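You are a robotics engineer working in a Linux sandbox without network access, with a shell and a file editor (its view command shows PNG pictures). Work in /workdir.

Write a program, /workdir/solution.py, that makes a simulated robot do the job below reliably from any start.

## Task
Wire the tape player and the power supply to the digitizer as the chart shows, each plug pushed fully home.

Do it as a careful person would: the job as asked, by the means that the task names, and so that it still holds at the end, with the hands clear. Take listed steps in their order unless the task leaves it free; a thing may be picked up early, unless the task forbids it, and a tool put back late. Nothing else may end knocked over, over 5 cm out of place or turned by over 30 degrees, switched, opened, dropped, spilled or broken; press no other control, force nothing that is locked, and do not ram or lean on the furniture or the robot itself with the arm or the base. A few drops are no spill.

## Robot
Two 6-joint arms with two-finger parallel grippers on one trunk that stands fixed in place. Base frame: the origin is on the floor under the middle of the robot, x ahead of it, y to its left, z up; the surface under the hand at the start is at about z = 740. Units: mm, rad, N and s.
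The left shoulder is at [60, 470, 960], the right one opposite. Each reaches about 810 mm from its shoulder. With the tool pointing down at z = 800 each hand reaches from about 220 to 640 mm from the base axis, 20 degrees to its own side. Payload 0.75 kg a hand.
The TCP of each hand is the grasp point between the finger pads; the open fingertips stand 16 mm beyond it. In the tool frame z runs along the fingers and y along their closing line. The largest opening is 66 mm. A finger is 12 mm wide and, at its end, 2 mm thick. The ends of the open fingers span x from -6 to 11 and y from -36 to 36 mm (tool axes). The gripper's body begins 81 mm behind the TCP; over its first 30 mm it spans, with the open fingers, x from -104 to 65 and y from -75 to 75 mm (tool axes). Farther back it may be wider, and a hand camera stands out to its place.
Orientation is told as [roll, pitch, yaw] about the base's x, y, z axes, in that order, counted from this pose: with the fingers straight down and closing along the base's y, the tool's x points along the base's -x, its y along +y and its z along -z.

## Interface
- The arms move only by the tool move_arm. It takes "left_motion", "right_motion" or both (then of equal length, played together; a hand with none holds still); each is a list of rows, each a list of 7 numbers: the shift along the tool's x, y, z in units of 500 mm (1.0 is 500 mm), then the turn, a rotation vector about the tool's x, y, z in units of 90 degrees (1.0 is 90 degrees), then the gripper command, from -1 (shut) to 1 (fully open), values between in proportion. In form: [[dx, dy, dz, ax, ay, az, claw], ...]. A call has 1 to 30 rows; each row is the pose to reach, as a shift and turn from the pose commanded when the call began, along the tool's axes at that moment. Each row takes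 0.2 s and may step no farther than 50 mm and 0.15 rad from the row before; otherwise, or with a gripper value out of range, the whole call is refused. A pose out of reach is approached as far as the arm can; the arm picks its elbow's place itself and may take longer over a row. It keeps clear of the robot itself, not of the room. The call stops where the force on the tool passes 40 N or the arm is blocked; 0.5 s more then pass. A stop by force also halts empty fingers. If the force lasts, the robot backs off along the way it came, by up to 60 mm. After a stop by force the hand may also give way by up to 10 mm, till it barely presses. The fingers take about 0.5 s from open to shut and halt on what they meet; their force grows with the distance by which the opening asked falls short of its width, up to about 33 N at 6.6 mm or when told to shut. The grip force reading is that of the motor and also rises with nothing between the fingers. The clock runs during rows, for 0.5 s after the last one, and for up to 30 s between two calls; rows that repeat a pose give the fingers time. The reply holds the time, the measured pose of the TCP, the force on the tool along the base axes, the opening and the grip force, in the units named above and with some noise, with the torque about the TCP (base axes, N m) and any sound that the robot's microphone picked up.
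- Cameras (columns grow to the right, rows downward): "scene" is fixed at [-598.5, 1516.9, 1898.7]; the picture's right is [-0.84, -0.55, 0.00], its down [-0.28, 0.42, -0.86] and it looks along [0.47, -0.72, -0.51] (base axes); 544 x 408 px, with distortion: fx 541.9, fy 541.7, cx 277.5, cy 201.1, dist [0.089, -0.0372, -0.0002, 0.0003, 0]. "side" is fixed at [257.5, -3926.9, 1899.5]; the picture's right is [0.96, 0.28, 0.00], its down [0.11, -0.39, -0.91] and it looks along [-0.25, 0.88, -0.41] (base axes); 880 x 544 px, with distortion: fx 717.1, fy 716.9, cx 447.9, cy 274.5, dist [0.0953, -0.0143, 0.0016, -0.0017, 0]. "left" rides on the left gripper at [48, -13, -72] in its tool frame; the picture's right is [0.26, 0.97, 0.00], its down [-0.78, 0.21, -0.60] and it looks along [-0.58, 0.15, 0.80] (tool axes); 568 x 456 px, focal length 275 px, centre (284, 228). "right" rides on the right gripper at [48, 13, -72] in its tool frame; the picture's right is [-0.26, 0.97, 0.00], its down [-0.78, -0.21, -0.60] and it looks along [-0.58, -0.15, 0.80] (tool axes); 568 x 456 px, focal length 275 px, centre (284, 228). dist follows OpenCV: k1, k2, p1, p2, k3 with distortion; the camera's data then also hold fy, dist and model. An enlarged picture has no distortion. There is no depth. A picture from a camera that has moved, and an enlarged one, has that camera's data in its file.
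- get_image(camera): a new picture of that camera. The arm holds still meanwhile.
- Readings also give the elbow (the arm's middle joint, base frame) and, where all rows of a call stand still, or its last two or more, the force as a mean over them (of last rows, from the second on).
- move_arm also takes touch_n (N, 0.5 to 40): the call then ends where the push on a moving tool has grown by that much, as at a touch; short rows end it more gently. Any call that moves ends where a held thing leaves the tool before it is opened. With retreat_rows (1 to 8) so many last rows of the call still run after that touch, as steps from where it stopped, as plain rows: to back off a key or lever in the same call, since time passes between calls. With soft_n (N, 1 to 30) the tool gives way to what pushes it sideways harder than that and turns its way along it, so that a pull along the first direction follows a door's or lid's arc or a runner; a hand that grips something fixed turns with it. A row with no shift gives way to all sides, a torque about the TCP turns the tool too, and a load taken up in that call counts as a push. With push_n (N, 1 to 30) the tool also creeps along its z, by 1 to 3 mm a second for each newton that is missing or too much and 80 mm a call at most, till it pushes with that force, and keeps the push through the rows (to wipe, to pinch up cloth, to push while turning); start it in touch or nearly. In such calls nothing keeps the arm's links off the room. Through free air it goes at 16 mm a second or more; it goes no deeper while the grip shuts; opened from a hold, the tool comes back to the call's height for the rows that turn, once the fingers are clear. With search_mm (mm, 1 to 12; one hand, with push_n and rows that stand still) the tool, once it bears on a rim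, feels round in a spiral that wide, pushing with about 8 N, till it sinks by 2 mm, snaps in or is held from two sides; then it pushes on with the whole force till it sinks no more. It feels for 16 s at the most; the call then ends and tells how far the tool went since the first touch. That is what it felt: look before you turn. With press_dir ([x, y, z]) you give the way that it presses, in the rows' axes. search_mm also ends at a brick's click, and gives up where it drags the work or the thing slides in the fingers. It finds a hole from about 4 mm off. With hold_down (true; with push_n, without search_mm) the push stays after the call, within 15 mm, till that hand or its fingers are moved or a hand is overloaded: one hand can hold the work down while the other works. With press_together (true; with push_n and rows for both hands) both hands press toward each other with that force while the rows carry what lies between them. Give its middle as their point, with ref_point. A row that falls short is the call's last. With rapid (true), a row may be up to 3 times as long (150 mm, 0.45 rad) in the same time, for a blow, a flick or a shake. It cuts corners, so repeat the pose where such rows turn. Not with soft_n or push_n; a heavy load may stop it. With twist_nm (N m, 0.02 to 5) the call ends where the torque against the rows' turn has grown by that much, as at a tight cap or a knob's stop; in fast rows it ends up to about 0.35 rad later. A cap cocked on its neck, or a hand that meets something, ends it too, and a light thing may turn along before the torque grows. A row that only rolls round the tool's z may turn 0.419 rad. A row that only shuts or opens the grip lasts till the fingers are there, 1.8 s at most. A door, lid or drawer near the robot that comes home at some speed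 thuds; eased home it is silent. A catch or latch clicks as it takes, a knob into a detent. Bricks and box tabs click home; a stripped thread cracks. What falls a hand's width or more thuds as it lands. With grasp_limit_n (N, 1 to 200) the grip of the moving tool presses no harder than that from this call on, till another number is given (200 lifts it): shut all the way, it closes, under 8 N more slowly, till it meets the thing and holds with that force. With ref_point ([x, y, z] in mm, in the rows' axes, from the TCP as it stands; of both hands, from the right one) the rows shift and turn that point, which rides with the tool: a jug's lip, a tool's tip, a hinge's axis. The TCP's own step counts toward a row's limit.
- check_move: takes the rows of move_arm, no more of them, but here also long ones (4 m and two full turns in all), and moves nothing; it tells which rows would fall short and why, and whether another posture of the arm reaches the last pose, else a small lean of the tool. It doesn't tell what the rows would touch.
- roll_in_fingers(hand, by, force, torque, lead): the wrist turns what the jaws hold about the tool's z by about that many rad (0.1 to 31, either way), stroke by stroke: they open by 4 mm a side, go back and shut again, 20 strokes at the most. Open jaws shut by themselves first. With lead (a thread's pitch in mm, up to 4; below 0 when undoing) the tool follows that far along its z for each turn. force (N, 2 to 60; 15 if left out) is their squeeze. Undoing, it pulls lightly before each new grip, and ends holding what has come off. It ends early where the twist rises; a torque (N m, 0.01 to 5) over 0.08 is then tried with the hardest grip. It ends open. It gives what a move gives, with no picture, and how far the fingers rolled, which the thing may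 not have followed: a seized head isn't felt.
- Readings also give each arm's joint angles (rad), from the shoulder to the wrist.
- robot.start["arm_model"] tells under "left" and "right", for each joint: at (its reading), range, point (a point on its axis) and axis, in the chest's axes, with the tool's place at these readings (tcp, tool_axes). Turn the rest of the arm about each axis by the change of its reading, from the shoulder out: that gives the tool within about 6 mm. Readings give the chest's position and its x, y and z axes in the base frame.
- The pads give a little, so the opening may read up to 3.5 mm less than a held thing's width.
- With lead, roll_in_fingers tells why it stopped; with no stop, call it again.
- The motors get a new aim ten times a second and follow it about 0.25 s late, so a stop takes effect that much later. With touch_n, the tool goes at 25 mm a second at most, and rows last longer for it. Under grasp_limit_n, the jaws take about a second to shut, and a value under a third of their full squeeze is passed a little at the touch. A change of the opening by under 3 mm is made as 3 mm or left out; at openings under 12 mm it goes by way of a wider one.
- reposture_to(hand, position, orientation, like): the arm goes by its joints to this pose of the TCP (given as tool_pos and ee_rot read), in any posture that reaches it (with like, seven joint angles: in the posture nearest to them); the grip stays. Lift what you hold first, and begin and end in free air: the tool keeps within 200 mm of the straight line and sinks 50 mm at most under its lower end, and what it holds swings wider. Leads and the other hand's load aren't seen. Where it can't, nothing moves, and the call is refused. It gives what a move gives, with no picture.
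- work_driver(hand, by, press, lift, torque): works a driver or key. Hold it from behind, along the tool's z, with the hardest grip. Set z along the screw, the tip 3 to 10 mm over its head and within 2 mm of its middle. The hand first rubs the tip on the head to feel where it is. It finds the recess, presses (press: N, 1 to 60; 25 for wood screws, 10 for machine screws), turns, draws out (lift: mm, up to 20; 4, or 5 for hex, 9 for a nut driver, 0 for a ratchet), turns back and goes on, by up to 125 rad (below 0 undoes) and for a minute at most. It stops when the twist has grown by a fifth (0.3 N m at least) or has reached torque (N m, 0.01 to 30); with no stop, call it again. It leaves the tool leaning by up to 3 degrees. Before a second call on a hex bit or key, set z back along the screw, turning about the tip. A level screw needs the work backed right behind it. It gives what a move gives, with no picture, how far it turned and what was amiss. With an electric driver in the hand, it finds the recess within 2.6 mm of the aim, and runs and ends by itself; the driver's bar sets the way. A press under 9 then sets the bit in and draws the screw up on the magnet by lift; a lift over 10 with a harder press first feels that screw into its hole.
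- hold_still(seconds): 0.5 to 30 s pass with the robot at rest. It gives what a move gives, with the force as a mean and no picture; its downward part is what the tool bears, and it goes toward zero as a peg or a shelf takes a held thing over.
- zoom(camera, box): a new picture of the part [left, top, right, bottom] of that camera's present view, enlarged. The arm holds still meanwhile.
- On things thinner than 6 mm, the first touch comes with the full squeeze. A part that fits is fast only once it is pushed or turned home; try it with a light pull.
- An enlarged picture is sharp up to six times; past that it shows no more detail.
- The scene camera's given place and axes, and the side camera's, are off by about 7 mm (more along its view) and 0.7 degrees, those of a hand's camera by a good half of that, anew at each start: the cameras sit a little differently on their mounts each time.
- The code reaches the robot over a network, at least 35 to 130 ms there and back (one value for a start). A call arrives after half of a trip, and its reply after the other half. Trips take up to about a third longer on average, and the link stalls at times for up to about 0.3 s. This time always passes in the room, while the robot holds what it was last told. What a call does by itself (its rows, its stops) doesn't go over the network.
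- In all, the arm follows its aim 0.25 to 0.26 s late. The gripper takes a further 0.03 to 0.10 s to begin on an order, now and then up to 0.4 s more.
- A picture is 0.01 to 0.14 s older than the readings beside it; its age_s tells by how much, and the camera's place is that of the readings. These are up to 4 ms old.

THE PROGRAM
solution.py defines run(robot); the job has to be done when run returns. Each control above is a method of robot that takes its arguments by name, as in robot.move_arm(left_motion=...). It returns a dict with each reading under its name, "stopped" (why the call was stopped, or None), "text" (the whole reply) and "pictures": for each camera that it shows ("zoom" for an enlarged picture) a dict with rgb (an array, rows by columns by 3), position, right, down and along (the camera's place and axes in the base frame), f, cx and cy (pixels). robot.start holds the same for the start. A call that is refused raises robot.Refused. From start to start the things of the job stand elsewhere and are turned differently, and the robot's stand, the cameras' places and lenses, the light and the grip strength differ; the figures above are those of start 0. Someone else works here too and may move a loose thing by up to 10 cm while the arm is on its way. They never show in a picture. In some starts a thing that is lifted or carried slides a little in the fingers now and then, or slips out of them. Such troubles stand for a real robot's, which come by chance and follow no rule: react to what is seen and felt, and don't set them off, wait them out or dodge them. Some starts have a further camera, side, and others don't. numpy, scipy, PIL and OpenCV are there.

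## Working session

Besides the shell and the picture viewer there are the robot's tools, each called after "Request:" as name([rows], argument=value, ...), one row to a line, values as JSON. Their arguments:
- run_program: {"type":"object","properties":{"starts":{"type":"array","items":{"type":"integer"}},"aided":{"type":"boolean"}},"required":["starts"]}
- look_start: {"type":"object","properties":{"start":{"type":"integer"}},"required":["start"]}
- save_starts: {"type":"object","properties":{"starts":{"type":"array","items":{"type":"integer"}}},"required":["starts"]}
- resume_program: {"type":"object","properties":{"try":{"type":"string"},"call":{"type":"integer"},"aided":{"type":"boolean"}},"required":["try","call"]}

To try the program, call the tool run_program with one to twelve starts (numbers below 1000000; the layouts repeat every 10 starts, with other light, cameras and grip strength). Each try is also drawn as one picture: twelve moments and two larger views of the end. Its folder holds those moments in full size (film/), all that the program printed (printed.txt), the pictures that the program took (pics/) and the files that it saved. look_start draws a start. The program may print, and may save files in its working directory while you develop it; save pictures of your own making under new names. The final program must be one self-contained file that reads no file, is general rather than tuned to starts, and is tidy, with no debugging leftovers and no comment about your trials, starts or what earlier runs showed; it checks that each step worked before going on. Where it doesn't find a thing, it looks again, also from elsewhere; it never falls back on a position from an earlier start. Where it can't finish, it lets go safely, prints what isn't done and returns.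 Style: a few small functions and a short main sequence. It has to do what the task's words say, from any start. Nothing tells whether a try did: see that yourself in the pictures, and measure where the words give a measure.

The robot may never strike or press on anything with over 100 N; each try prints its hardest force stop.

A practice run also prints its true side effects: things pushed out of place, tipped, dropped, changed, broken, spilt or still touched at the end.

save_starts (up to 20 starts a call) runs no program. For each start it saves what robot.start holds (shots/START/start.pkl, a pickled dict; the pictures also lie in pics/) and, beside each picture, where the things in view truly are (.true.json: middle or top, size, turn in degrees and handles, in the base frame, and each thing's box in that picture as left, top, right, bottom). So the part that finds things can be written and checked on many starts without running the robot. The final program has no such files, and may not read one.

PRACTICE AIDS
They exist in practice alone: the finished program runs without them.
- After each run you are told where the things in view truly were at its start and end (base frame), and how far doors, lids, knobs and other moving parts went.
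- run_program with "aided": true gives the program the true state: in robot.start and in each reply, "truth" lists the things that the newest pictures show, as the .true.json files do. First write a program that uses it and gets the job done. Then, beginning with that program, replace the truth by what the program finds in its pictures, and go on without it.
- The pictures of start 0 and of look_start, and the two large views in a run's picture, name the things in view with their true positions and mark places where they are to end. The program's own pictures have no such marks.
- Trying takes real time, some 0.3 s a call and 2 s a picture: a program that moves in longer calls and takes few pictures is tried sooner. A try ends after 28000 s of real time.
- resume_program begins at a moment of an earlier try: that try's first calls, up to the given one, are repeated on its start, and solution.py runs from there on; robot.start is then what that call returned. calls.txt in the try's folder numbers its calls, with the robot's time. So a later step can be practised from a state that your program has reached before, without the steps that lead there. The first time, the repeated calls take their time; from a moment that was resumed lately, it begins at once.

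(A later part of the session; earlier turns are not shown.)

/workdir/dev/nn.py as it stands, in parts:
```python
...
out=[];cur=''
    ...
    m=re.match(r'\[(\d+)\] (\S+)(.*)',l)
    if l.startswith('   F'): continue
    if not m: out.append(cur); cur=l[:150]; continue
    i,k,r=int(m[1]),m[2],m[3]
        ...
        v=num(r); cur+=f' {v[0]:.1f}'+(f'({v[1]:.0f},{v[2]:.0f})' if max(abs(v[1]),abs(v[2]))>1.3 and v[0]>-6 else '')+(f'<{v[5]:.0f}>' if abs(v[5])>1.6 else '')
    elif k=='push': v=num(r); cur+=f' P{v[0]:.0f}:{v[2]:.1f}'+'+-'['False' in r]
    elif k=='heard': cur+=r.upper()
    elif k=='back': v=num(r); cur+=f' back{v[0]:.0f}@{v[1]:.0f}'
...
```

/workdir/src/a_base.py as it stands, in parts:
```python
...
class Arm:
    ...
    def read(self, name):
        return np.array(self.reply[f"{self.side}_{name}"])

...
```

```bash
cd /workdir && python3 - <<'EOF'
s=open('dev/nn.py').read()
i=s.index("    elif k=='push'"); j=s.index("    elif k=='heard'")
s=s[:i]+"    elif k=='push': v=num(r); cur+=f' P{v[0]:.0f}:{v[2]:.1f}'+'+-'['False' in r]\n"+s[j:]
s=s.replace("    if not m: out.append(cur)","    if l.startswith('   F'): continue\n    if not m: out.append(cur)")
open('dev/nn.py','w').write(s)
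EOF
python3 dev/nn.py runs/042_start45 119 232 | cut -c1-900; python3 dev/nn.py runs/042_start55 114 230 | cut -c1-900;  python3 dev/nn.py runs/042_start43 378 476 | cut -c1-900; python3 dev/nn.py runs/042_start43 1070 1146 | cut -c1-900; python3 dev/nn.py runs/042_start42 830 891 | cut -c1-900
```

```text
[119] JOB yellow [365 1 749] left 42 digitizer |[121] pick 32.01 0.0 0.0| find roll0 -14.7 -2.9 2.4 4.1 STEADYr(-1,0,3;F26) 4.8 7.8 9.2 9.7 11.7 P17:11.7- 11.8 2.5 3.0 -4.0 1.9(-1,5) -6.8 -4.0 1.2(0,3) -6.9 |[198] laying down [394.4 -69. 749.2] -2.89| |[203] TROUBLE the yellow plug did not go into the digitizer|
[231] JOB yellow [396 -87 749] right 24 digitizer
cpu 164 s, 367 pictures
[114] JOB yellow [366 0 749] left 42 digitizer |[119] pick 32.01 0.0 0.0| find roll0 -13.6 -1.9 3.7 STEADYr(1,-0,3;F29) 4.8 5.3 6.1 7.5 8.5 9.4 10.0 P16:10.2- 10.4 2.5 2.5 -2.7 0.9(-2,4) -6.1 -2.5 0.9(-1,2) 0.9(-1,3) 0.9(-1,3) 1.0(-1,3) 0.9(-1,3) |[197] laying down [394.4 -69. 749.3] -1.89| |[202] TROUBLE the left arm can't reach|
[230] JOB yellow [ 380 -104 749] right 24 digitizer
cpu 133 s, 370 pictures
[378] JOB red [313 -49 751] left 33 digitizer |[380] pick 32.01 0.0 0.0| find roll-30 -12.3 -2.5(-0,2) -3.7 2.8 4.1 STEADYr(2,1,4;F30) 4.7 6.0 7.1 7.7 9.2 9.9 P16:10.0- 10.0 0.1 0.1 -4.0 0.1(-1,2) 0.1(-2,2) 0.1(-2,2) 0.1(-2,2) -0.1(-2,3) -5.2 0.1(-0,5) -4.8(-0,5) |[458] laying down [394.4 49.3 749.2] -5.03| |[463] TROUBLE the red plug did not go into the digitizer|
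[476] JOB red [363 75 749] right 24 digitizer
cpu 124 s, 441 pictures
[1070] JOB white [645 243 749] left 42 tape player find roll0 -11.3 -3.2 2.4 4.4 5.3 7.0 7.6 8.3 9.1 10.2 P15:10.6- 10.1 0.0(0,-1) -0.0 -3.7 -3.3 1.2(-0,3) 1.4(-0,3) 0.7(-0,3) |[1135] laying down [355.6 49.3 749.2] 8.4| |[1140] TROUBLE the left arm can't reach|
[1146] JOB white [358 47 749] left 42 tape player
cpu 124 s, 441 pictures
 gap[tap w]6.2 |[830] AGAIN white tape player left| gap[tap w]6.3 |[838] descended 5.78 [ 1. -0.7 4. ]| h0.5 h0.5 4.0(0,7) P8:3.9- h0.5 3.9(0,7) -1.5 -2.6(-1,3) -0.0 -2.4 -1.6 |[868] laying down [433.3 128.1 744.7] 5.51| |[873] TROUBLE the white plug did not go into the tape player|
[891] JOB white [434 126 744] left 33 tape player
cpu 132 s, 441 pictures
```

```bash
cd /workdir && wc -l src/*.py && cat dev/build.sh && cat dev/hook.py && cat src/a_base.py
```

```text
  314 src/a_base.py
  143 src/b_vision.py
  195 src/c_boxes.py
  198 src/d_plugs.py
  208 src/f_cell.py
   90 src/g_survey.py
  224 src/h_plan.py
  395 src/i_act.py
  112 src/z_main.py
 1879 total
#!/bin/bash
# build.sh [experiment file]  -> solution.py with development hooks
cd /workdir; cat src/*.py $1 dev/hook.py > solution.py; python3 -m py_compile solution.py && wc -l solution.py; date


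# ======== development hooks
import pickle as _pickle, traceback as _tb, zlib as _zlib, time as _time
np.set_printoptions(precision=1, suppress=True, linewidth=220, legacy="1.25")
_LOG, _FITS, _NOTES, _CELLS, _OVER = [], [], [], [], []


def note(*a, fit=None, quiet=False):
    def f(x):
        if isinstance(x, (float, np.floating)): return round(float(x), 2)
        if isinstance(x, (list, tuple)): return type(x)(f(y) for y in x)
        return x
    if fit is not None and fit.count: _FITS.append((len(_LOG) - 1, fit.relative, fit.points, fit.good))
    if not quiet: _NOTES.append(" ".join([f"[{len(_LOG) - 1}]"] + [(x if isinstance(x, str) else " ".join(str(f(x)).replace("array", "").split())) for x in a]))


class _Late(BaseException):
    pass


class _Spy:
    def __init__(self, robot):
        self._r, self.start, self.Refused = robot, robot.start, robot.Refused
        _LOG.append(("start", {}, robot.start))

    def __getattr__(self, name):
        def call(**k):
            if _OVER: raise _Late()
            o = getattr(self._r, name)(**k)
            c = _CELLS[-1] if _CELLS else None
            kept = dict(o, pictures={n: dict(p, rgb=cv2.imencode(".jpg", p["rgb"][..., ::-1], [cv2.IMWRITE_JPEG_QUALITY, 97, cv2.IMWRITE_JPEG_SAMPLING_FACTOR, cv2.IMWRITE_JPEG_SAMPLING_FACTOR_444])[1]) for n, p in (o.get("pictures") or {}).items()})
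            _LOG.append((name, k, kept, c and dict(arms=[(a.offset.copy(), a.mount.copy(), a.aim.copy()) for a in c.arms], sag=[a.sag.copy() for a in c.arms], table=c.table, stand=c.arms[0].stand.copy(), boxes=[None if b.frame is None else b.frame.copy() for b in c.boxes], filled=[set(b.filled) for b in c.boxes], plugs=[(p.colour, p.frame, (p.crowded, p.covered)) for p in c.plugs])))
            if o.get("stopped"): note("!!", name, o.get("stopped"))
            if o.get("heard"): note("heard", o.get("heard"))
            if o.get("clock", 0) > globals().get("_LIMIT", 1600): _OVER.append(1)
            return o
        return call


_cell_init = Cell.__init__
def _init(self, robot):
    _cell_init(self, robot); _CELLS.append(self)
Cell.__init__ = _init
_run = run


def run(robot):
    try:
        _run(_Spy(robot))
    except _Late:
        print("cut short")
    except Exception:
        _NOTES.append(_tb.format_exc()); raise
    finally:
        _pickle.dump(_LOG, open("log.pkl", "wb")); _pickle.dump(_FITS, open("fits.pkl", "wb"))
        open("notes.txt", "w").write("\n".join(_NOTES) + f"\ncpu {_time.process_time():.0f} s, {sum(e[0] in ('zoom', 'get_image') for e in _LOG)} pictures\n")
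"""Wire the tape player and the power supply to the digitizer as the chart shows.

The arms first calibrate their joints and cameras on the boxes. Each plug is then found,
gripped, measured in the fingers, lined up with its jack by eye, pushed home and checked.
Lengths are in mm, angles in rad, and poses are 4 x 4 matrices in the base frame.
"""
import collections
import contextlib
import itertools

import cv2
import numpy as np
from scipy.spatial.distance import cdist
from scipy.spatial.transform import Rotation

DEG = np.pi / 180
UP = np.array([0., 0., 1.])


class Trouble(Exception):
    """A step did not work and has to be done over."""


class OutOfReach(Trouble):
    """No arm gets there."""


class Lost(Trouble):
    """A box is not where it was."""

    def __init__(self, box):
        super().__init__(f"the {box.name} is not where it was")
        self.box = box


# ---------------------------------------------------------------- poses

def pose(position=(0, 0, 0), turn=(0, 0, 0)):
    """The pose with this position and rotation vector."""
    T = np.eye(4)
    T[:3, :3], T[:3, 3] = cv2.Rodrigues(np.array(turn, float))[0], position
    return T


def pose_of_axes(position, axes):
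    return pose(position, Rotation.from_matrix(np.transpose(axes)).as_rotvec())


def inv(T):
    return np.linalg.inv(T)


def carry(T, points):
    return points @ T[:3, :3].T + T[:3, 3]


def twist(T):
    """Position and rotation vector of a pose, as six numbers."""
    return np.r_[T[:3, 3], Rotation.from_matrix(T[:3, :3]).as_rotvec()]


def moved(T, step):
    """The pose after a shift and turn along its own axes."""
    return T @ pose(step[:3], step[3:])


def adjoint(T):
    """Maps small steps along the axes of T to the frame that T is given in."""
    R = T[:3, :3]
    return np.block([[R, np.cross(T[:3, 3], R.T).T], [0 * R, R]])


def level(position, yaw):
    """An upright frame whose x axis has this heading."""
    return pose(position, UP * yaw)


def heading(v):
    return np.arctan2(v[1], v[0])


def wrap(angle):
    return (angle + np.pi) % (2 * np.pi) - np.pi


def unit(v):
    return v / np.maximum(np.linalg.norm(v, axis=-1, keepdims=True), 1e-9)


def hand(position, yaw, pitch=0., roll=0.):
    """A tool pose: fingers down, leaning by pitch toward the heading yaw."""
    return level(position, yaw) @ pose(turn=(roll, 0, 0)) @ pose(turn=(0, np.pi - pitch, 0))


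def raised(T, dz):
    return pose(UP * dz) @ T


def spread(mm, degrees):
    """Standard deviations for the six numbers of a twist."""
    return np.r_[np.ones(3) * mm, np.ones(3) * degrees * DEG]


# ---------------------------------------------------------------- arms

JOINTS = [0, 1, 3, 4, 5, 6]
OPENING, HAND_LENGTH, ARM_LENGTH = 66., 199.7, 604.
PICTURE, FOCAL_LENGTH = np.array([568, 456]), 275.
ARM_PLAY = np.r_[np.array([1, 1, 1, 1.5, 1.5, 2.5]) * DEG, spread((2.5, 2.5, 6), .4)]
STILL = np.array([.5, .5, .7, 1.2, 1.2, 2.5]) / 1000
STIFFNESS = np.array([150, 265, 310, 53, 190, 50]) * 1000


class Arm:
    """One arm with its calibration: the tilt of its stand, joint offsets and the camera's mount."""

    def __init__(self, robot, side):
        start, model = robot.start, robot.start["arm_model"][side]
        chest = np.array(start["chest position"])
        self.robot, self.side, self.reply = robot, side, start
        self.home = np.array(model["at"])[JOINTS]
        self.limits = np.array(model["range"])[JOINTS]
        self.points = np.array(model["point"])[JOINTS] + chest
        self.axes = unit(np.array(model["axis"])[JOINTS])
        self.home_tool = pose_of_axes(model["tcp"] + chest, model["tool_axes"])
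        self.shoulder = self.points[1]
        self.stand, self.offset, self.sag = np.eye(4), np.zeros(6), np.zeros(6)
        self.aim = self.joint_readings()
        self.given_mount = inv(self.tool_reading()) @ camera_reading(start["pictures"][side])
        self.mount = self.given_mount
        self.opening, self.heard, self.astray = OPENING, "", False

    def chain(self, q):
        """Tool pose, a point on each joint's axis, and the Jacobian in the tool's axes."""
        T, points, axes = self.stand, [], []
        for point, axis, angle in zip(self.points, self.axes, q - self.home):
            points.append(carry(T, point))
            axes.append(T[:3, :3] @ axis)
            joint = pose(turn=axis * angle)
            joint[:3, 3] = point - joint[:3, :3] @ point
            T = T @ joint
        T = T @ self.home_tool
        points, axes, R = np.array(points), np.array(axes), T[:3, :3]
        return T, points, np.hstack([np.cross(axes, T[:3, 3] - points) @ R, axes @ R]).T

    def tool_at(self, q):
        return self.chain(q)[0]

    def solve(self, target, q=None):
        """Joint angles for a tool pose, with the elbow up; None if it is out of reach."""
        if q is None:
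            azimuth = heading(target[:3, 3] - HAND_LENGTH * target[:3, 2] - self.shoulder)
            here = heading(self.home_tool[:3, 3] - self.shoulder)
            roll = wrap(heading(np.cross(target[:3, 1], UP)) - azimuth)
            q = np.array([self.home[0] + self.axes[0, 2] * wrap(azimuth - here), .4, 1.5, 0, 1.1,
                          roll * np.sign(self.axes[5, 2])])
        if np.linalg.norm(target[:3, 3] - HAND_LENGTH * target[:3, 2] - carry(self.stand, self.shoulder)) > ARM_LENGTH:
            return None
        scale = np.array([1, 1, 1, 200, 200, 200])
        for _ in range(40):
            T, _, J = self.chain(q)
            error, J = twist(inv(T) @ target) * scale, J * scale[:, None]
            if np.abs(error).max() < .01:
                return q
            step = np.linalg.solve(J.T @ J + 4 * np.eye(6), J.T @ error)
            q = q + step * min(1, .4 / np.abs(step).max())
        return None

    def read(self, name):
        return np.array(self.reply[f"{self.side}_{name}"])

    def tool_reading(self):
        turn = Rotation.from_euler("xyz", self.read("ee_rot")).as_rotvec()
        return self.stand @ pose(self.read("tool_pos"), turn) @ pose(turn=(0, np.pi, 0))

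    def joint_readings(self):
        """The joint readings, freed of their rounding by the finer reading of the tool."""
        rounded = self.read("joint angles")[JOINTS]
        T, _, J = self.chain(rounded)
        J = J / spread(.1, .05)[:, None]
        error = twist(inv(T) @ self.tool_reading()) / spread(.1, .05)
        return rounded + np.linalg.solve(J.T @ J + np.eye(6) / .0005 ** 2, J.T @ error)

    def joints(self):
        return self.joint_readings() + self.offset

    def tool(self):
        return self.tool_at(self.joints())

    def call(self, control, aim, **arguments):
        """Use a control that sends the joints to this aim, and keep its reply and what was heard."""
        try:
            self.reply = control(**arguments)
        except self.robot.Refused as refusal:
            raise Trouble(refusal) from None
        self.heard += self.reply.get("heard", "")
        self.aim, self.astray = aim, self.astray or "out of reach" in self.reply["text"]
        if self.reply["stopped"]:
            self.aim, self.astray = self.joint_readings(), True
            raise Trouble(self.reply["stopped"])

    def rows_between(self, a, b, stride):
        """The step between two near postures, as a share of what one row may take."""
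        step = twist(inv(self.tool_at(a)) @ self.tool_at(b)).reshape(2, 3)
        return max(np.linalg.norm(step, axis=1) / (stride, .135))

    def send(self, path):
        """Command these joint angles, a row each, or more where the step is too long for one."""
        units = np.r_[[500] * 3, [np.pi / 2] * 3]
        path = [q for a, b in zip([self.aim + self.offset, *path], path)
                for q in np.linspace(a, b, int(self.rows_between(a, b, 43)) + 2)[1:]]
        for i in range(0, len(path), 30):
            start, aims = inv(self.tool_at(self.aim)), np.array(path[i:i + 30]) - self.offset
            rows = [[*twist(start @ self.tool_at(q)) / units, 2 * self.opening / OPENING - 1] for q in aims]
            self.call(self.robot.move_arm, aims[-1], **{f"{self.side}_motion": np.array(rows).tolist()})

    def follow(self, postures, stride=40.):
        """Command a smooth way through these joint angles, at most stride mm a row."""
        corners = np.array([self.aim + self.offset, *postures])
        fine = np.vstack([corners[:1]] + [np.linspace(a, b, 9)[1:] for a, b in zip(corners, corners[1:])])
        length = np.cumsum([0] + [self.rows_between(a, b, stride) + 1e-6 for a, b in zip(fine, fine[1:])])
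        times = np.linspace(0, 1, int(1.5 * length[-1]) + 2)[1:]
        way = np.r_[3 * times ** 2 - 2 * times ** 3, 1, 1] * length[-1]
        self.send(np.transpose([np.interp(way, length, angles) for angles in fine.T]))

    def friction(self, q):
        """Middle and half width of the band by which the command can lead the joints at rest."""
        joints = self.chain(q)[1]
        reach = np.linalg.norm((joints[4] - joints[1])[:2])
        return (self.sag + np.array([0, 8 - .069 * reach, -6, 0, 0, 0]) / 1000,
                np.array([2.3, 7 + .028 * reach, 4.5, 2, 2.7, 2.2]) / 1000)

    def move(self, postures, stride):
        """Go through these joint angles, leading by what friction takes."""
        before, path = self.joints(), []
        for a, b in zip([before, *postures], postures):
            way = np.where(np.abs(b - a) > STILL, np.sign(b - a), 0)
            middle, band = self.friction(b)
            path += [a + middle + way * band, b + middle + way * band]
        self.follow(path, stride)
        self.sag = np.clip(self.sag + .4 * np.abs(way) * np.clip(b - self.joints(), -.008, .008), -.015, .015)

    def posture(self, target, near):
        q = self.solve(target, near)
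        if q is None:
            raise OutOfReach(f"the {self.side} arm can't reach")
        return q

    def glide(self, target, stride=15.):
        """Move the tool to a pose along a straight line."""
        start, postures = self.tool(), [self.joints()]
        step = twist(inv(start) @ target)
        for part in np.linspace(0, 1, int(np.linalg.norm(step / spread(25, 15))) + 2)[1:]:
            postures.append(self.posture(moved(start, step * part), postures[-1]))
        self.move(postures[1:], stride)

    def jacobian(self, point):
        """How a point of the tool moves, and the tool turns, with each joint; in the base's axes."""
        T, _, J = self.chain(self.joints())
        return adjoint(pose(carry(T, np.zeros(3)) - carry(T, point))) @ np.kron(np.eye(2), T[:3, :3]) @ J

    def stiffness(self, way, point):
        """The force, in N a mm, with which a point of the tool resists along this way."""
        return 1 / ((way @ self.jacobian(point)[:3]) ** 2 / STIFFNESS).sum()

    def lead(self, shift, force, point, turn=(0, 0, 0)):
        """The command for a small shift and turn of a point of the tool, against friction and against a force there."""
        q, J = self.joints(), self.jacobian(point)
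        change, (middle, band) = np.linalg.solve(J, np.r_[shift, turn]), self.friction(q)
        edge = np.clip(change / np.linalg.norm(shift) / .0005, -1, 1)
        return q + middle + edge * band + change + force @ J[:3] / STIFFNESS

    def settle(self, target, points, tolerance, tries=6):
        """Bring the tool to a pose, till these points of it are within the tolerance; gives what is left."""
        def miss():
            return np.linalg.norm((carry(self.tool(), points) - carry(target, points)) / tolerance, axis=-1).max()
        for _ in range(tries):
            if miss() < 1 or self.astray:
                break
            self.glide(target, stride=10)
        return miss()

    def grip(self, opening):
        """Set the fingers with the arm at rest; gives the width that they stop at."""
        self.opening = opening
        self.send([self.aim + self.offset] * 5)
        return float(self.read("grip_width"))

    def reposture(self, q):
        """Let the robot find its own way to these joint angles."""
        T = inv(self.stand) @ self.tool_at(q - self.offset)
        turn = Rotation.from_matrix((T @ pose(turn=(0, np.pi, 0)))[:3, :3]).as_euler("xyz")
        self.call(self.robot.reposture_to, q - self.offset, hand=self.side, position=T[:3, 3].tolist(),
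                  orientation=turn.tolist(), like=np.insert(q - self.offset, 2, 0).tolist())
        self.astray = False

    def look(self, box=None):
        """A picture from the hand's camera, enlarged if a box is given."""
        if box is None:
            picture = self.robot.get_image(camera=self.side)["pictures"][self.side]
        else:
            picture = self.robot.zoom(camera=self.side, box=[int(v) for v in box])["pictures"]["zoom"]
        return View(self, picture)

    def look_at(self, point, zoom):
        """A picture enlarged so many times round a point."""
        x, y, z = carry(inv(self.tool() @ self.mount), point)
        half = PICTURE / zoom / 2
        middle = np.clip(PICTURE / 2 + FOCAL_LENGTH * np.array([x, y]) / max(z, 1), half, PICTURE - half)
        return self.look((*(middle - half), *(middle + half)))


def camera_reading(picture):
    return pose_of_axes(picture["position"], [picture[k] for k in ("right", "down", "along")])
```

```bash
cd /workdir && cat src/i_act.py | head -520
```

```text
# ---------------------------------------------------------------- handling the plugs

PAD = np.array([3.5, 0, 10])


def grasp(cell, arm, q, opening):
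    """Bring the fingers down to a posture and shut them; gives the width that they hold.

    The fingers of a rolled hand are half shut on the way, or the lower one would stand on the table.
    """
    target = arm.tool_at(q)
    upward = unit(np.cross(np.cross(target[:3, 1], UP), target[:3, 1]))
    arm.opening = opening
    cell.travel(cell.use(arm), cell.above(arm, q, target[2, 3] - cell.table + 50))
    arm.glide(pose(15 * upward) @ target)
    arm.settle(pose(15 * upward) @ target, PAD, np.array([1.5, 1.5, 3]), 3)
    too_low = cell.table - limbs(arm, q, opening)[0][:, 2].min()
    if too_low > 1:
        arm.settle(pose((too_low + 1) * upward) @ target, PAD, 1.5, 3)
        arm.grip(opening / 2 + 4)
    miss = arm.settle(target, PAD, np.array([1.5, 1.5, .7]), 4)
    note("descended", miss, carry(arm.tool(), PAD) - carry(target, PAD), quiet=miss < 1.5)
    if miss > 6:
        raise Trouble("the fingers did not get down")
    return arm.grip(0)


def let_go(arm):
    """Take the load off the arm, open the fingers and draw them back."""
    with contextlib.suppress(Trouble):
        arm.glide(arm.tool())
    arm.grip(max(arm.opening, RELEASE_OPENING))
    arm.glide(moved(arm.tool(), (0, 0, -35, 0, 0, 0)))
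    arm.opening = OPENING


def measure(view, plug, held, play):
    """The frame of the held plug in the tool's, from a view; None if it isn't seen there."""
    clear = view.finger_free([np.sign(view.arm.mount[1, 3])], .2)
    fit = plug.fit_in(view, view.tool() @ held, play, clear, pivots=(-4, 4, -8, 8, -13))
    note("held", view.width, fit.count, fit.quality, twist(inv(view.tool() @ held) @ fit.pose()) / spread(1, 1), fit=fit, quiet=fit.quality > .6)
    return view.arm.mount @ fit.relative if 9.5 < view.width < 13.3 and fit.quality > .4 else None


def look_in_hand(arm, plug, held):
    view = arm.look_at(carry(arm.tool() @ held, MIDDLE), 2.5)
    held = measure(view, plug, held, spread((2, .7, 1.5), (.5, 4, 1.5)))
    if held is None:
        raise Trouble(f"the {plug.colour} plug is not held well")
    return held


def pick(cell, arm, plug, pitch, goal):
    """Grip a lying plug after a close look at it, and lift it a little. Gives its frame in the tool's."""
    cell.tried_grips.append(plug.middle())
    look_closely(cell, arm, plug.frame)
    fresh = [new for new in cell.loose(plug.colour) if np.linalg.norm(new.middle() - plug.middle()) < 20]
    same = fresh and fresh[0] is not plug and fresh[0].covered <= plug.covered
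    way = same and way_to_pick(cell, arm, fresh[0], pitch, goal)
    if not way:
        raise Trouble(f"the {plug.colour} plug does not lie as it did")
    forget(cell, cell.loose(plug.colour))
    note("pick", way.opening, way.roll / DEG, fresh[0].frame[2, 0], quiet=way.opening < 25 and not way.roll and not fresh[0].frame[2, 0])
    width = grasp(cell, arm, way.q, way.opening)
    if not 9.5 < width < 13.3:
        raise Trouble(f"the fingers shut to {width} mm on the {plug.colour} plug")
    arm.glide(pose(30 * UP - 20 * (arm.tool() @ way.held)[:3, 0] * (1, 1, 0)) @ arm.tool())
    return way.held


def lay_down(cell, arm, colour, held):
    """Lay the held plug down, if possible where an arm can take it straight to its jack."""
    place, q = way_to_lay(cell, arm, colour, held)
    note("laying down", place, heading((arm.tool_at(q) @ held)[:3, 0]) / DEG)
    wonder_about(cell, place, 90)
    cell.travel(arm, cell.above(arm, q, 50))
    arm.glide(arm.tool_at(q))
    let_go(arm)


def best_pull(cell, end, frames):
    pull = cheapest(itertools.islice(ways_to_pull(cell, end, frames), 10))
    if not pull:
        raise Trouble(f"the {end.colour} lead can't be drawn clear")
    return pull[1:]


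def drag(arm, shift):
    """Draw what is held over the table, but no farther than it comes along lightly."""
    start = arm.tool()
    for part in np.linspace(0, 1, int(np.linalg.norm(shift) / 15) + 2):
        target = pose(15 * UP + part * shift) @ start
        arm.glide(target)
        if np.linalg.norm((arm.tool() - target)[:3, 3]) > 7:
            note("drag held back", part)
            break
    arm.glide(raised(arm.tool(), start[2, 3] + 5 - arm.tool()[2, 3]))


def pull_clear(cell, end):
    """Draw a lead's end, which can't be gripped well where it is, into the open."""
    cell.tried_pulls.append(end.middle())
    look_over(cell, end.middle())
    arm, _, _, frame = best_pull(cell, end, cell.cables[end.colour])
    look_closely(cell, arm, frame @ pose(-MIDDLE))
    fresh = [other for other in cell.cables[end.colour] if np.linalg.norm((other - frame)[:3, 3]) < 40]
    arm, grip, shift, frame = best_pull(cell, end, fresh)
    note("PULL", end.colour, end.middle(), arm.side, frame[:3, 3], grip.opening, shift)
    cell.tried_pulls.append(frame[:3, 3])
    width = grasp(cell, arm, grip.q, grip.opening)
    note("pinch", width)
    if width < 1:
        raise Trouble(f"the fingers missed the {end.colour} lead")
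    forget(cell, cell.loose(end.colour))
    wonder_about(cell, np.linspace(end.middle(), frame[:3, 3] + shift, 5), 70)
    drag(arm, shift)
    note("pulled", arm.read("grip_width"))
    let_go(arm)


# ---------------------------------------------------------------- plugging in

AIMS = [(0, 0), (0, 1.2), (0, -1.2), (1.2, 0), (-1.2, 0)]
RIM, ENTERED, DETENT, HOME_GAP = 1.3, 3., 6.5, 2.
MOST_PUSH, MOST_READING, MOST_LEAN, HOLDING_FORCE = 23., 32., 5., 21.
MOST_SLIDE, MOST_SHOVE = 5.5, 90.


class Insertion:
    """A held plug on its way into a jack. Its depth is that of the pin's tip behind the box's front."""

    def __init__(self, cell, arm, plug, held, box, roll):
        self.cell, self.arm, self.plug, self.held, self.box, self.roll = cell, arm, plug, held, box, roll
        self.jack, self.point = box.jack(plug.colour), np.array([plug.pin, 0, 0])
        self.inside = plug.colour in box.filled

    def tip(self):
        """The depth, and how far the tip is to the left of the hole and over it."""
        return carry(inv(self.jack) @ self.arm.tool() @ self.held, self.point)

    def tool_for(self, depth, aim=(0, 0)):
        return rolled(self.jack @ pose((depth - self.plug.pin, *aim)), self.roll) @ inv(self.held)

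    def look(self):
        """Find the plug and the jack anew in one close view; False if either is unclear.

        With the pin inside, the box is also sought where the plug may have pushed it to.
        """
        arm, plug = self.arm, self.plug
        view = arm.look_at((arm.tool() @ self.held)[:3, 3], 1.9)
        held = measure(view, plug, self.held, spread((.7, .3, .5), (.2, 1, .5)))
        if held is None:
            return False
        view.hide([carry(view.tool() @ held, plug.hull())] + self.box.plug_bodies(but=plug.colour))
        pushed = [level(carry(view.tool() @ held, np.array([gap, 0, 0])), heading(self.jack[:3, 0])) for gap in (8, 4, 0)]
        fits = [self.box.fit_jack(view, plug.colour, guess, spread((2, 1.5, .7), (.2, .2, 1.2)))
                for guess in [self.jack] + pushed * self.inside]
        fit = max(fits, key=lambda fit: fit.count * fit.quality)
        note("tip", carry(inv(fit.pose()) @ view.tool() @ held, self.point), fit.count, fit.quality, (twist(inv(self.jack) @ fit.pose()) / spread(1, 1))[[0, 1, 2, 5]], fit=fit)
        if fit.quality < .5:
            return False
        self.box.shoved += self.inside * (inv(self.jack) @ fit.pose())[0, 3]
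        self.held, self.jack = held, fit.pose()
        self.inside = bool(self.tip()[0] > ENTERED and (self.inside or np.linalg.norm(self.tip()[1:]) < 2))
        self.box.place_by_jack(plug.colour, self.jack)
        return True

    def push(self, shift, forces):
        """Shift the plug along the jack's axes and push it in with these forces, a row each."""
        parts = np.clip(np.arange(len(forces)) / 2 - .5, .001, 1)
        self.arm.send([self.lead(np.multiply(shift, part), (force, 0, 0)) for part, force in zip(parts, forces)])

    def lead(self, shift, force, turn=(0, 0, 0)):
        axes = self.jack[:3, :3]
        return self.arm.lead(axes @ shift, axes @ force, carry(self.held, GRIPPED), axes @ turn)

    def has_room(self):
        """Whether the hand can still bring the plug home, which may have pivoted in the fingers."""
        q = self.arm.solve(self.tool_for(self.plug.pin), self.arm.joints())
        return q is not None and self.cell.room(self.arm, q, RELEASE_OPENING) > -1

    def line_up(self, aim):
        """Bring the tip to just before the hole, with the plug along the jack's axis."""
        for attempt in range(7):
            if self.look():
                depth, *offset = self.tip()
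                askew = np.linalg.norm((inv(self.jack) @ self.arm.tool() @ self.held)[1:3, 0]) / DEG
                if -5.5 < depth < -1.3 and np.linalg.norm(np.subtract(offset, aim)) < 1.2 and askew < 1 + attempt / 3:
                    return True
                if not self.has_room():
                    break
                self.arm.settle(self.tool_for(-3.3, aim), carry(self.held, self.point * [[1], [-2]]), .7, 4)
        return False

    def feed(self, aim=(0, 0)):
        """Steer the tip off the rim and slide the pin in as far as it goes lightly. True if it is in."""
        for firmer in range(5):
            depth, *offset = self.tip()
            if self.inside or np.linalg.norm(offset) > 3:
                break
            forward, push = (4 - depth, 2) if depth < -RIM else (1.2, 2 + firmer) if depth < RIM else (2.5, 5 + firmer)
            self.push((forward, *np.subtract(aim, offset) * (not self.inside)), [0, 0, push, push, push])
            if not self.look():
                break
        return self.inside

    def enter(self):
        """Set the pin into the hole; where it stays on the rim, try a little beside."""
        for aim in AIMS:
            if not self.line_up(aim):
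                return False
            if self.feed(aim):
                return True
            self.arm.glide(self.tool_for(-6, aim), stride=4)
        return False

    def draw_out(self):
        """Draw a plug that is not home out of the jack. True if it came."""
        for pull in (5, 9, 13):
            self.push((-self.tip()[0] / 2 - 3, 0, 0), [0, -pull, -pull, -pull, 0, 0])
            if self.look() and not self.inside:
                return True
        return False

    def slant(self, pin):
        """The shift and turn of the hand that would set the plug straight behind a pin with this offset.

        The plug pivots between the pads, so the hand need not turn about their line.
        """
        tool = inv(self.jack) @ self.arm.tool()
        turn = np.cross((tool @ self.held)[:3, 0], (1, 0, 0))
        return pin - carry(tool @ self.held, GRIPPED)[1:], turn - tool[:3, 1] * (turn @ tool[:3, 1])

    def stroke(self):
        """Push in small steps, and harder while the plug is stuck. True if it went home.

        Where the box begins to slide, the hand leans on the plug a little; if it slides on, the stroke ends.
        """
        heard, start, seen, trace = len(self.arm.heard), self.jack, self.tip(), []
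        push, lean, side = 4., 0., np.zeros(2)
        fine = np.clip(1.5 * self.arm.stiffness(start[:3, 0], carry(self.held, GRIPPED)), 1, 2)
        for _ in range(45):
            depth, (aside, turn) = self.tip()[0], self.slant(seen[1:])
            aside[1] = -.3 if lean else aside[1]
            side = np.clip(side + aside - np.clip(aside, -.3, .3), (-3, -4), (3, 1.5))
            self.arm.send([self.lead((.8, *aside), (push, side[0], side[1] - lean), turn)])
            trace.append("\n   F%.1f %s d%.1f e%s" % (push, side - (0, lean), self.tip()[0], self.slant(seen[1:])[0]))
            trace[-1] += " R%.0f" % (self.arm.read("force") @ -self.jack[:3, 0])
            if "snap" in self.arm.heard[heard:]:
                break
            if abs(self.tip()[0] - seen[0]) > .7:
                if not self.look():
                    break
                seen, slid = self.tip(), (inv(start) @ self.jack)[0, 3]
                trace[-1] += " SEEN %s ang %s box %s" % (seen, np.degrees((inv(self.jack) @ self.arm.tool() @ self.held)[1:3, 0]), (twist(inv(start) @ self.jack) / spread(1, 1))[[0, 1, 5]])
                if seen[0] > self.plug.pin - .3 or slid > MOST_SLIDE:
                    break
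                if slid > 1.3 + lean / 2 and seen[0] > self.plug.pin - DETENT:
                    push, lean = push - 1, min(lean + 2.5, MOST_LEAN)
            elif self.tip()[0] < depth + .4:
                push += (2 if push < 8 else fine) / (1 if np.linalg.norm(aside) < .6 else 3)
            if push > MOST_PUSH or np.linalg.norm(self.arm.read("force")) > MOST_READING:
                break
        note("push", push, fine, self.tip()[0], "snap" in self.arm.heard[heard:] or seen[0] > self.plug.pin - .3, *trace)
        self.push((1, 0, 0), [push / 2, 3])
        return self.look() and self.tip()[0] > self.plug.pin - 1 or "snap" in self.arm.heard[heard:]

    def go_home(self, tries):
        """Push till the plug is heard to snap or seen to be home; after a vain stroke it is set in anew."""
        return self.stroke() or tries > 1 and self.draw_out() and self.enter() and self.go_home(tries - 1)


@contextlib.contextmanager
def steadied(helper, over, down):
    """Press a box onto the table with a hand's shut fingertips."""
    try:
        helper.opening = 0
        helper.follow([over])
        helper.glide(helper.tool_at(down))
        for shift, force in ((HOVER + 2, 2), (1, HOLDING_FORCE)):
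            helper.send([helper.lead(-shift * UP * part, -force * UP * part, FINGERTIP) for part in (.01, .4, .8, 1, 1)])
        note("steady", helper.side, carry(helper.tool(), FINGERTIP) - carry(helper.tool_at(down), FINGERTIP) + HOVER * UP, helper.read("force"))
        yield
    finally:
        helper.glide(helper.tool_at(over))
        helper.follow([rest_posture(helper)])
        helper.opening = OPENING


def push_home(cell, insertion, may_swap):
    """Push a plug home whose pin is in the jack, with the other hand holding a light box if it can get there.

    If the box could be held with the hands swapped, one stroke is all that is tried without help.
    """
    arm, box, colour = insertion.arm, insertion.box, insertion.plug.colour
    steady = box.light and way_to_steady(cell, arm, arm.joints(), box, colour)
    if steady:
        with steadied(cell.other(arm), *steady):
            return insertion.go_home(3)
    swapped = box.light and may_swap and grips_in_jack(cell, box, colour).get(cell.other(arm))
    return insertion.go_home(1 if swapped and way_to_steady(cell, cell.other(arm), swapped.q, box, colour) else 3)


def plug_in(cell, insertion, may_swap):
    """Push the held plug home and let go of it. One that stays outside the jack is drawn back."""
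    arm, box, colour, home = insertion.arm, insertion.box, insertion.plug.colour, False
    try:
        if insertion.look() and insertion.feed() if insertion.inside else insertion.enter():
            home = push_home(cell, insertion, may_swap)
    finally:
        cell.doubts = [jack for jack in cell.doubts if jack != (box, colour)]
        lodged = insertion.inside and insertion.tip()[0] > RIM
        if lodged:
            box.filled.add(colour)
            cell.doubts += [(box, colour)] * (not home)
            let_go(arm)
        else:
            box.filled.discard(colour)
            arm.glide(pose(-20 * box.frame[:3, 0]) @ arm.tool(), stride=5)
    if not lodged:
        raise Trouble(f"the {colour} plug did not go into the {box.name}")


@contextlib.contextmanager
def carrying(cell, arm, colour, held):
    """Lay the plug down afterwards if it is still in the hand."""
    try:
        yield
    finally:
        if not arm.opening:
            wonder_about(cell, arm.tool()[:3, 3], 150)
            if arm.read("grip_width") > 1:
                lay_down(cell, arm, colour, held)


def approach(cell, arm, plug, held, box):
    """Carry the held plug to over its jack and find both anew. Gives the way to insert it."""
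    last = None
    for _ in range(5):
        way, jack = way_to_insert(cell, arm, box, plug.colour, held, gap=.5), box.jack(plug.colour)
        if not way:
            raise Trouble(f"the {plug.colour} plug can't go into the {box.name} as it is held")
        if last is not None and np.linalg.norm((jack - last)[:3, 3]) < 15:
            return way
        last, over = jack, arm.solve(pose(-50 * jack[:3, 0]) @ arm.tool_at(way.q), way.q)
        cell.travel(arm, cell.above(arm, way.q if over is None else over, TRAVEL_HEIGHT))
        held = look_in_hand(arm, plug, held)
        if not box.find_in(arm.look_at(jack[:3, 3], 1.2).hide([carry(arm.tool() @ held, plug.hull())])):
            break
    raise Lost(box)


def wire(cell, plug, arm, pitch, goal):
    """Take a plug to its jack or, with no goal, to a place from which it can go there."""
    note("JOB", plug.colour, plug.middle(), arm.side, pitch / DEG, goal is not None and cell.next_box(plug.colour).name)
    box, held = cell.next_box(plug.colour), pick(cell, arm, plug, pitch, goal)
    with carrying(cell, arm, plug.colour, held):
        if goal is not None:
            way = approach(cell, arm, plug, look_in_hand(arm, plug, held), box)
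            note("roll", way.roll / DEG)
            insertion = Insertion(cell, arm, plug, way.held, box, way.roll)
            arm.glide(pose(25 * UP - 12 * box.frame[:3, 0]) @ insertion.tool_for(-12), stride=25)
            arm.glide(insertion.tool_for(-12))
            plug_in(cell, insertion, may_swap=True)


def push_again(cell, box, colour):
    """Grip a plug that stands out of its jack, if possible with an arm that the other can help, and push it home."""
    grips = grips_in_jack(cell, box, colour)
    if not grips:
        raise OutOfReach(f"the {colour} plug in the {box.name} is out of reach")
    unhelped = {arm: box.light and not way_to_steady(cell, arm, way.q, box, colour) for arm, way in grips.items()}
    arm = min(grips, key=lambda arm: (unhelped[arm], grips[arm].cost))
    note("AGAIN", colour, box.name, arm.side)
    gap, way = gap_at(cell, box, colour, [arm]), grips[arm]
    if gap is None:
        raise Trouble(f"the {colour} plug was not seen in the {box.name}")
    plug = Plug(colour, rolled(box.jack(colour), way.roll) @ pose((-gap, 0, 0)))
    grasp(cell, arm, arm.posture(plug.frame @ inv(way.held), way.q), PICK_OPENING)
    insertion = Insertion(cell, arm, plug, look_in_hand(arm, plug, way.held), box, way.roll)
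    with carrying(cell, arm, colour, way.held):
        plug_in(cell, insertion, may_swap=False)


def check_seat(cell, box, colour):
    """Look at a plug in a jack; one that stands out is pushed again, one that is gone is sought anew."""
    gap = gap_at(cell, box, colour)
    if gap is not None and gap > HOME_GAP:
        return push_again(cell, box, colour)
    cell.doubts.remove((box, colour))
    if gap is None:
        box.filled.remove(colour)
        wonder_about(cell, box.jack(colour)[:3, 3], 200)
```

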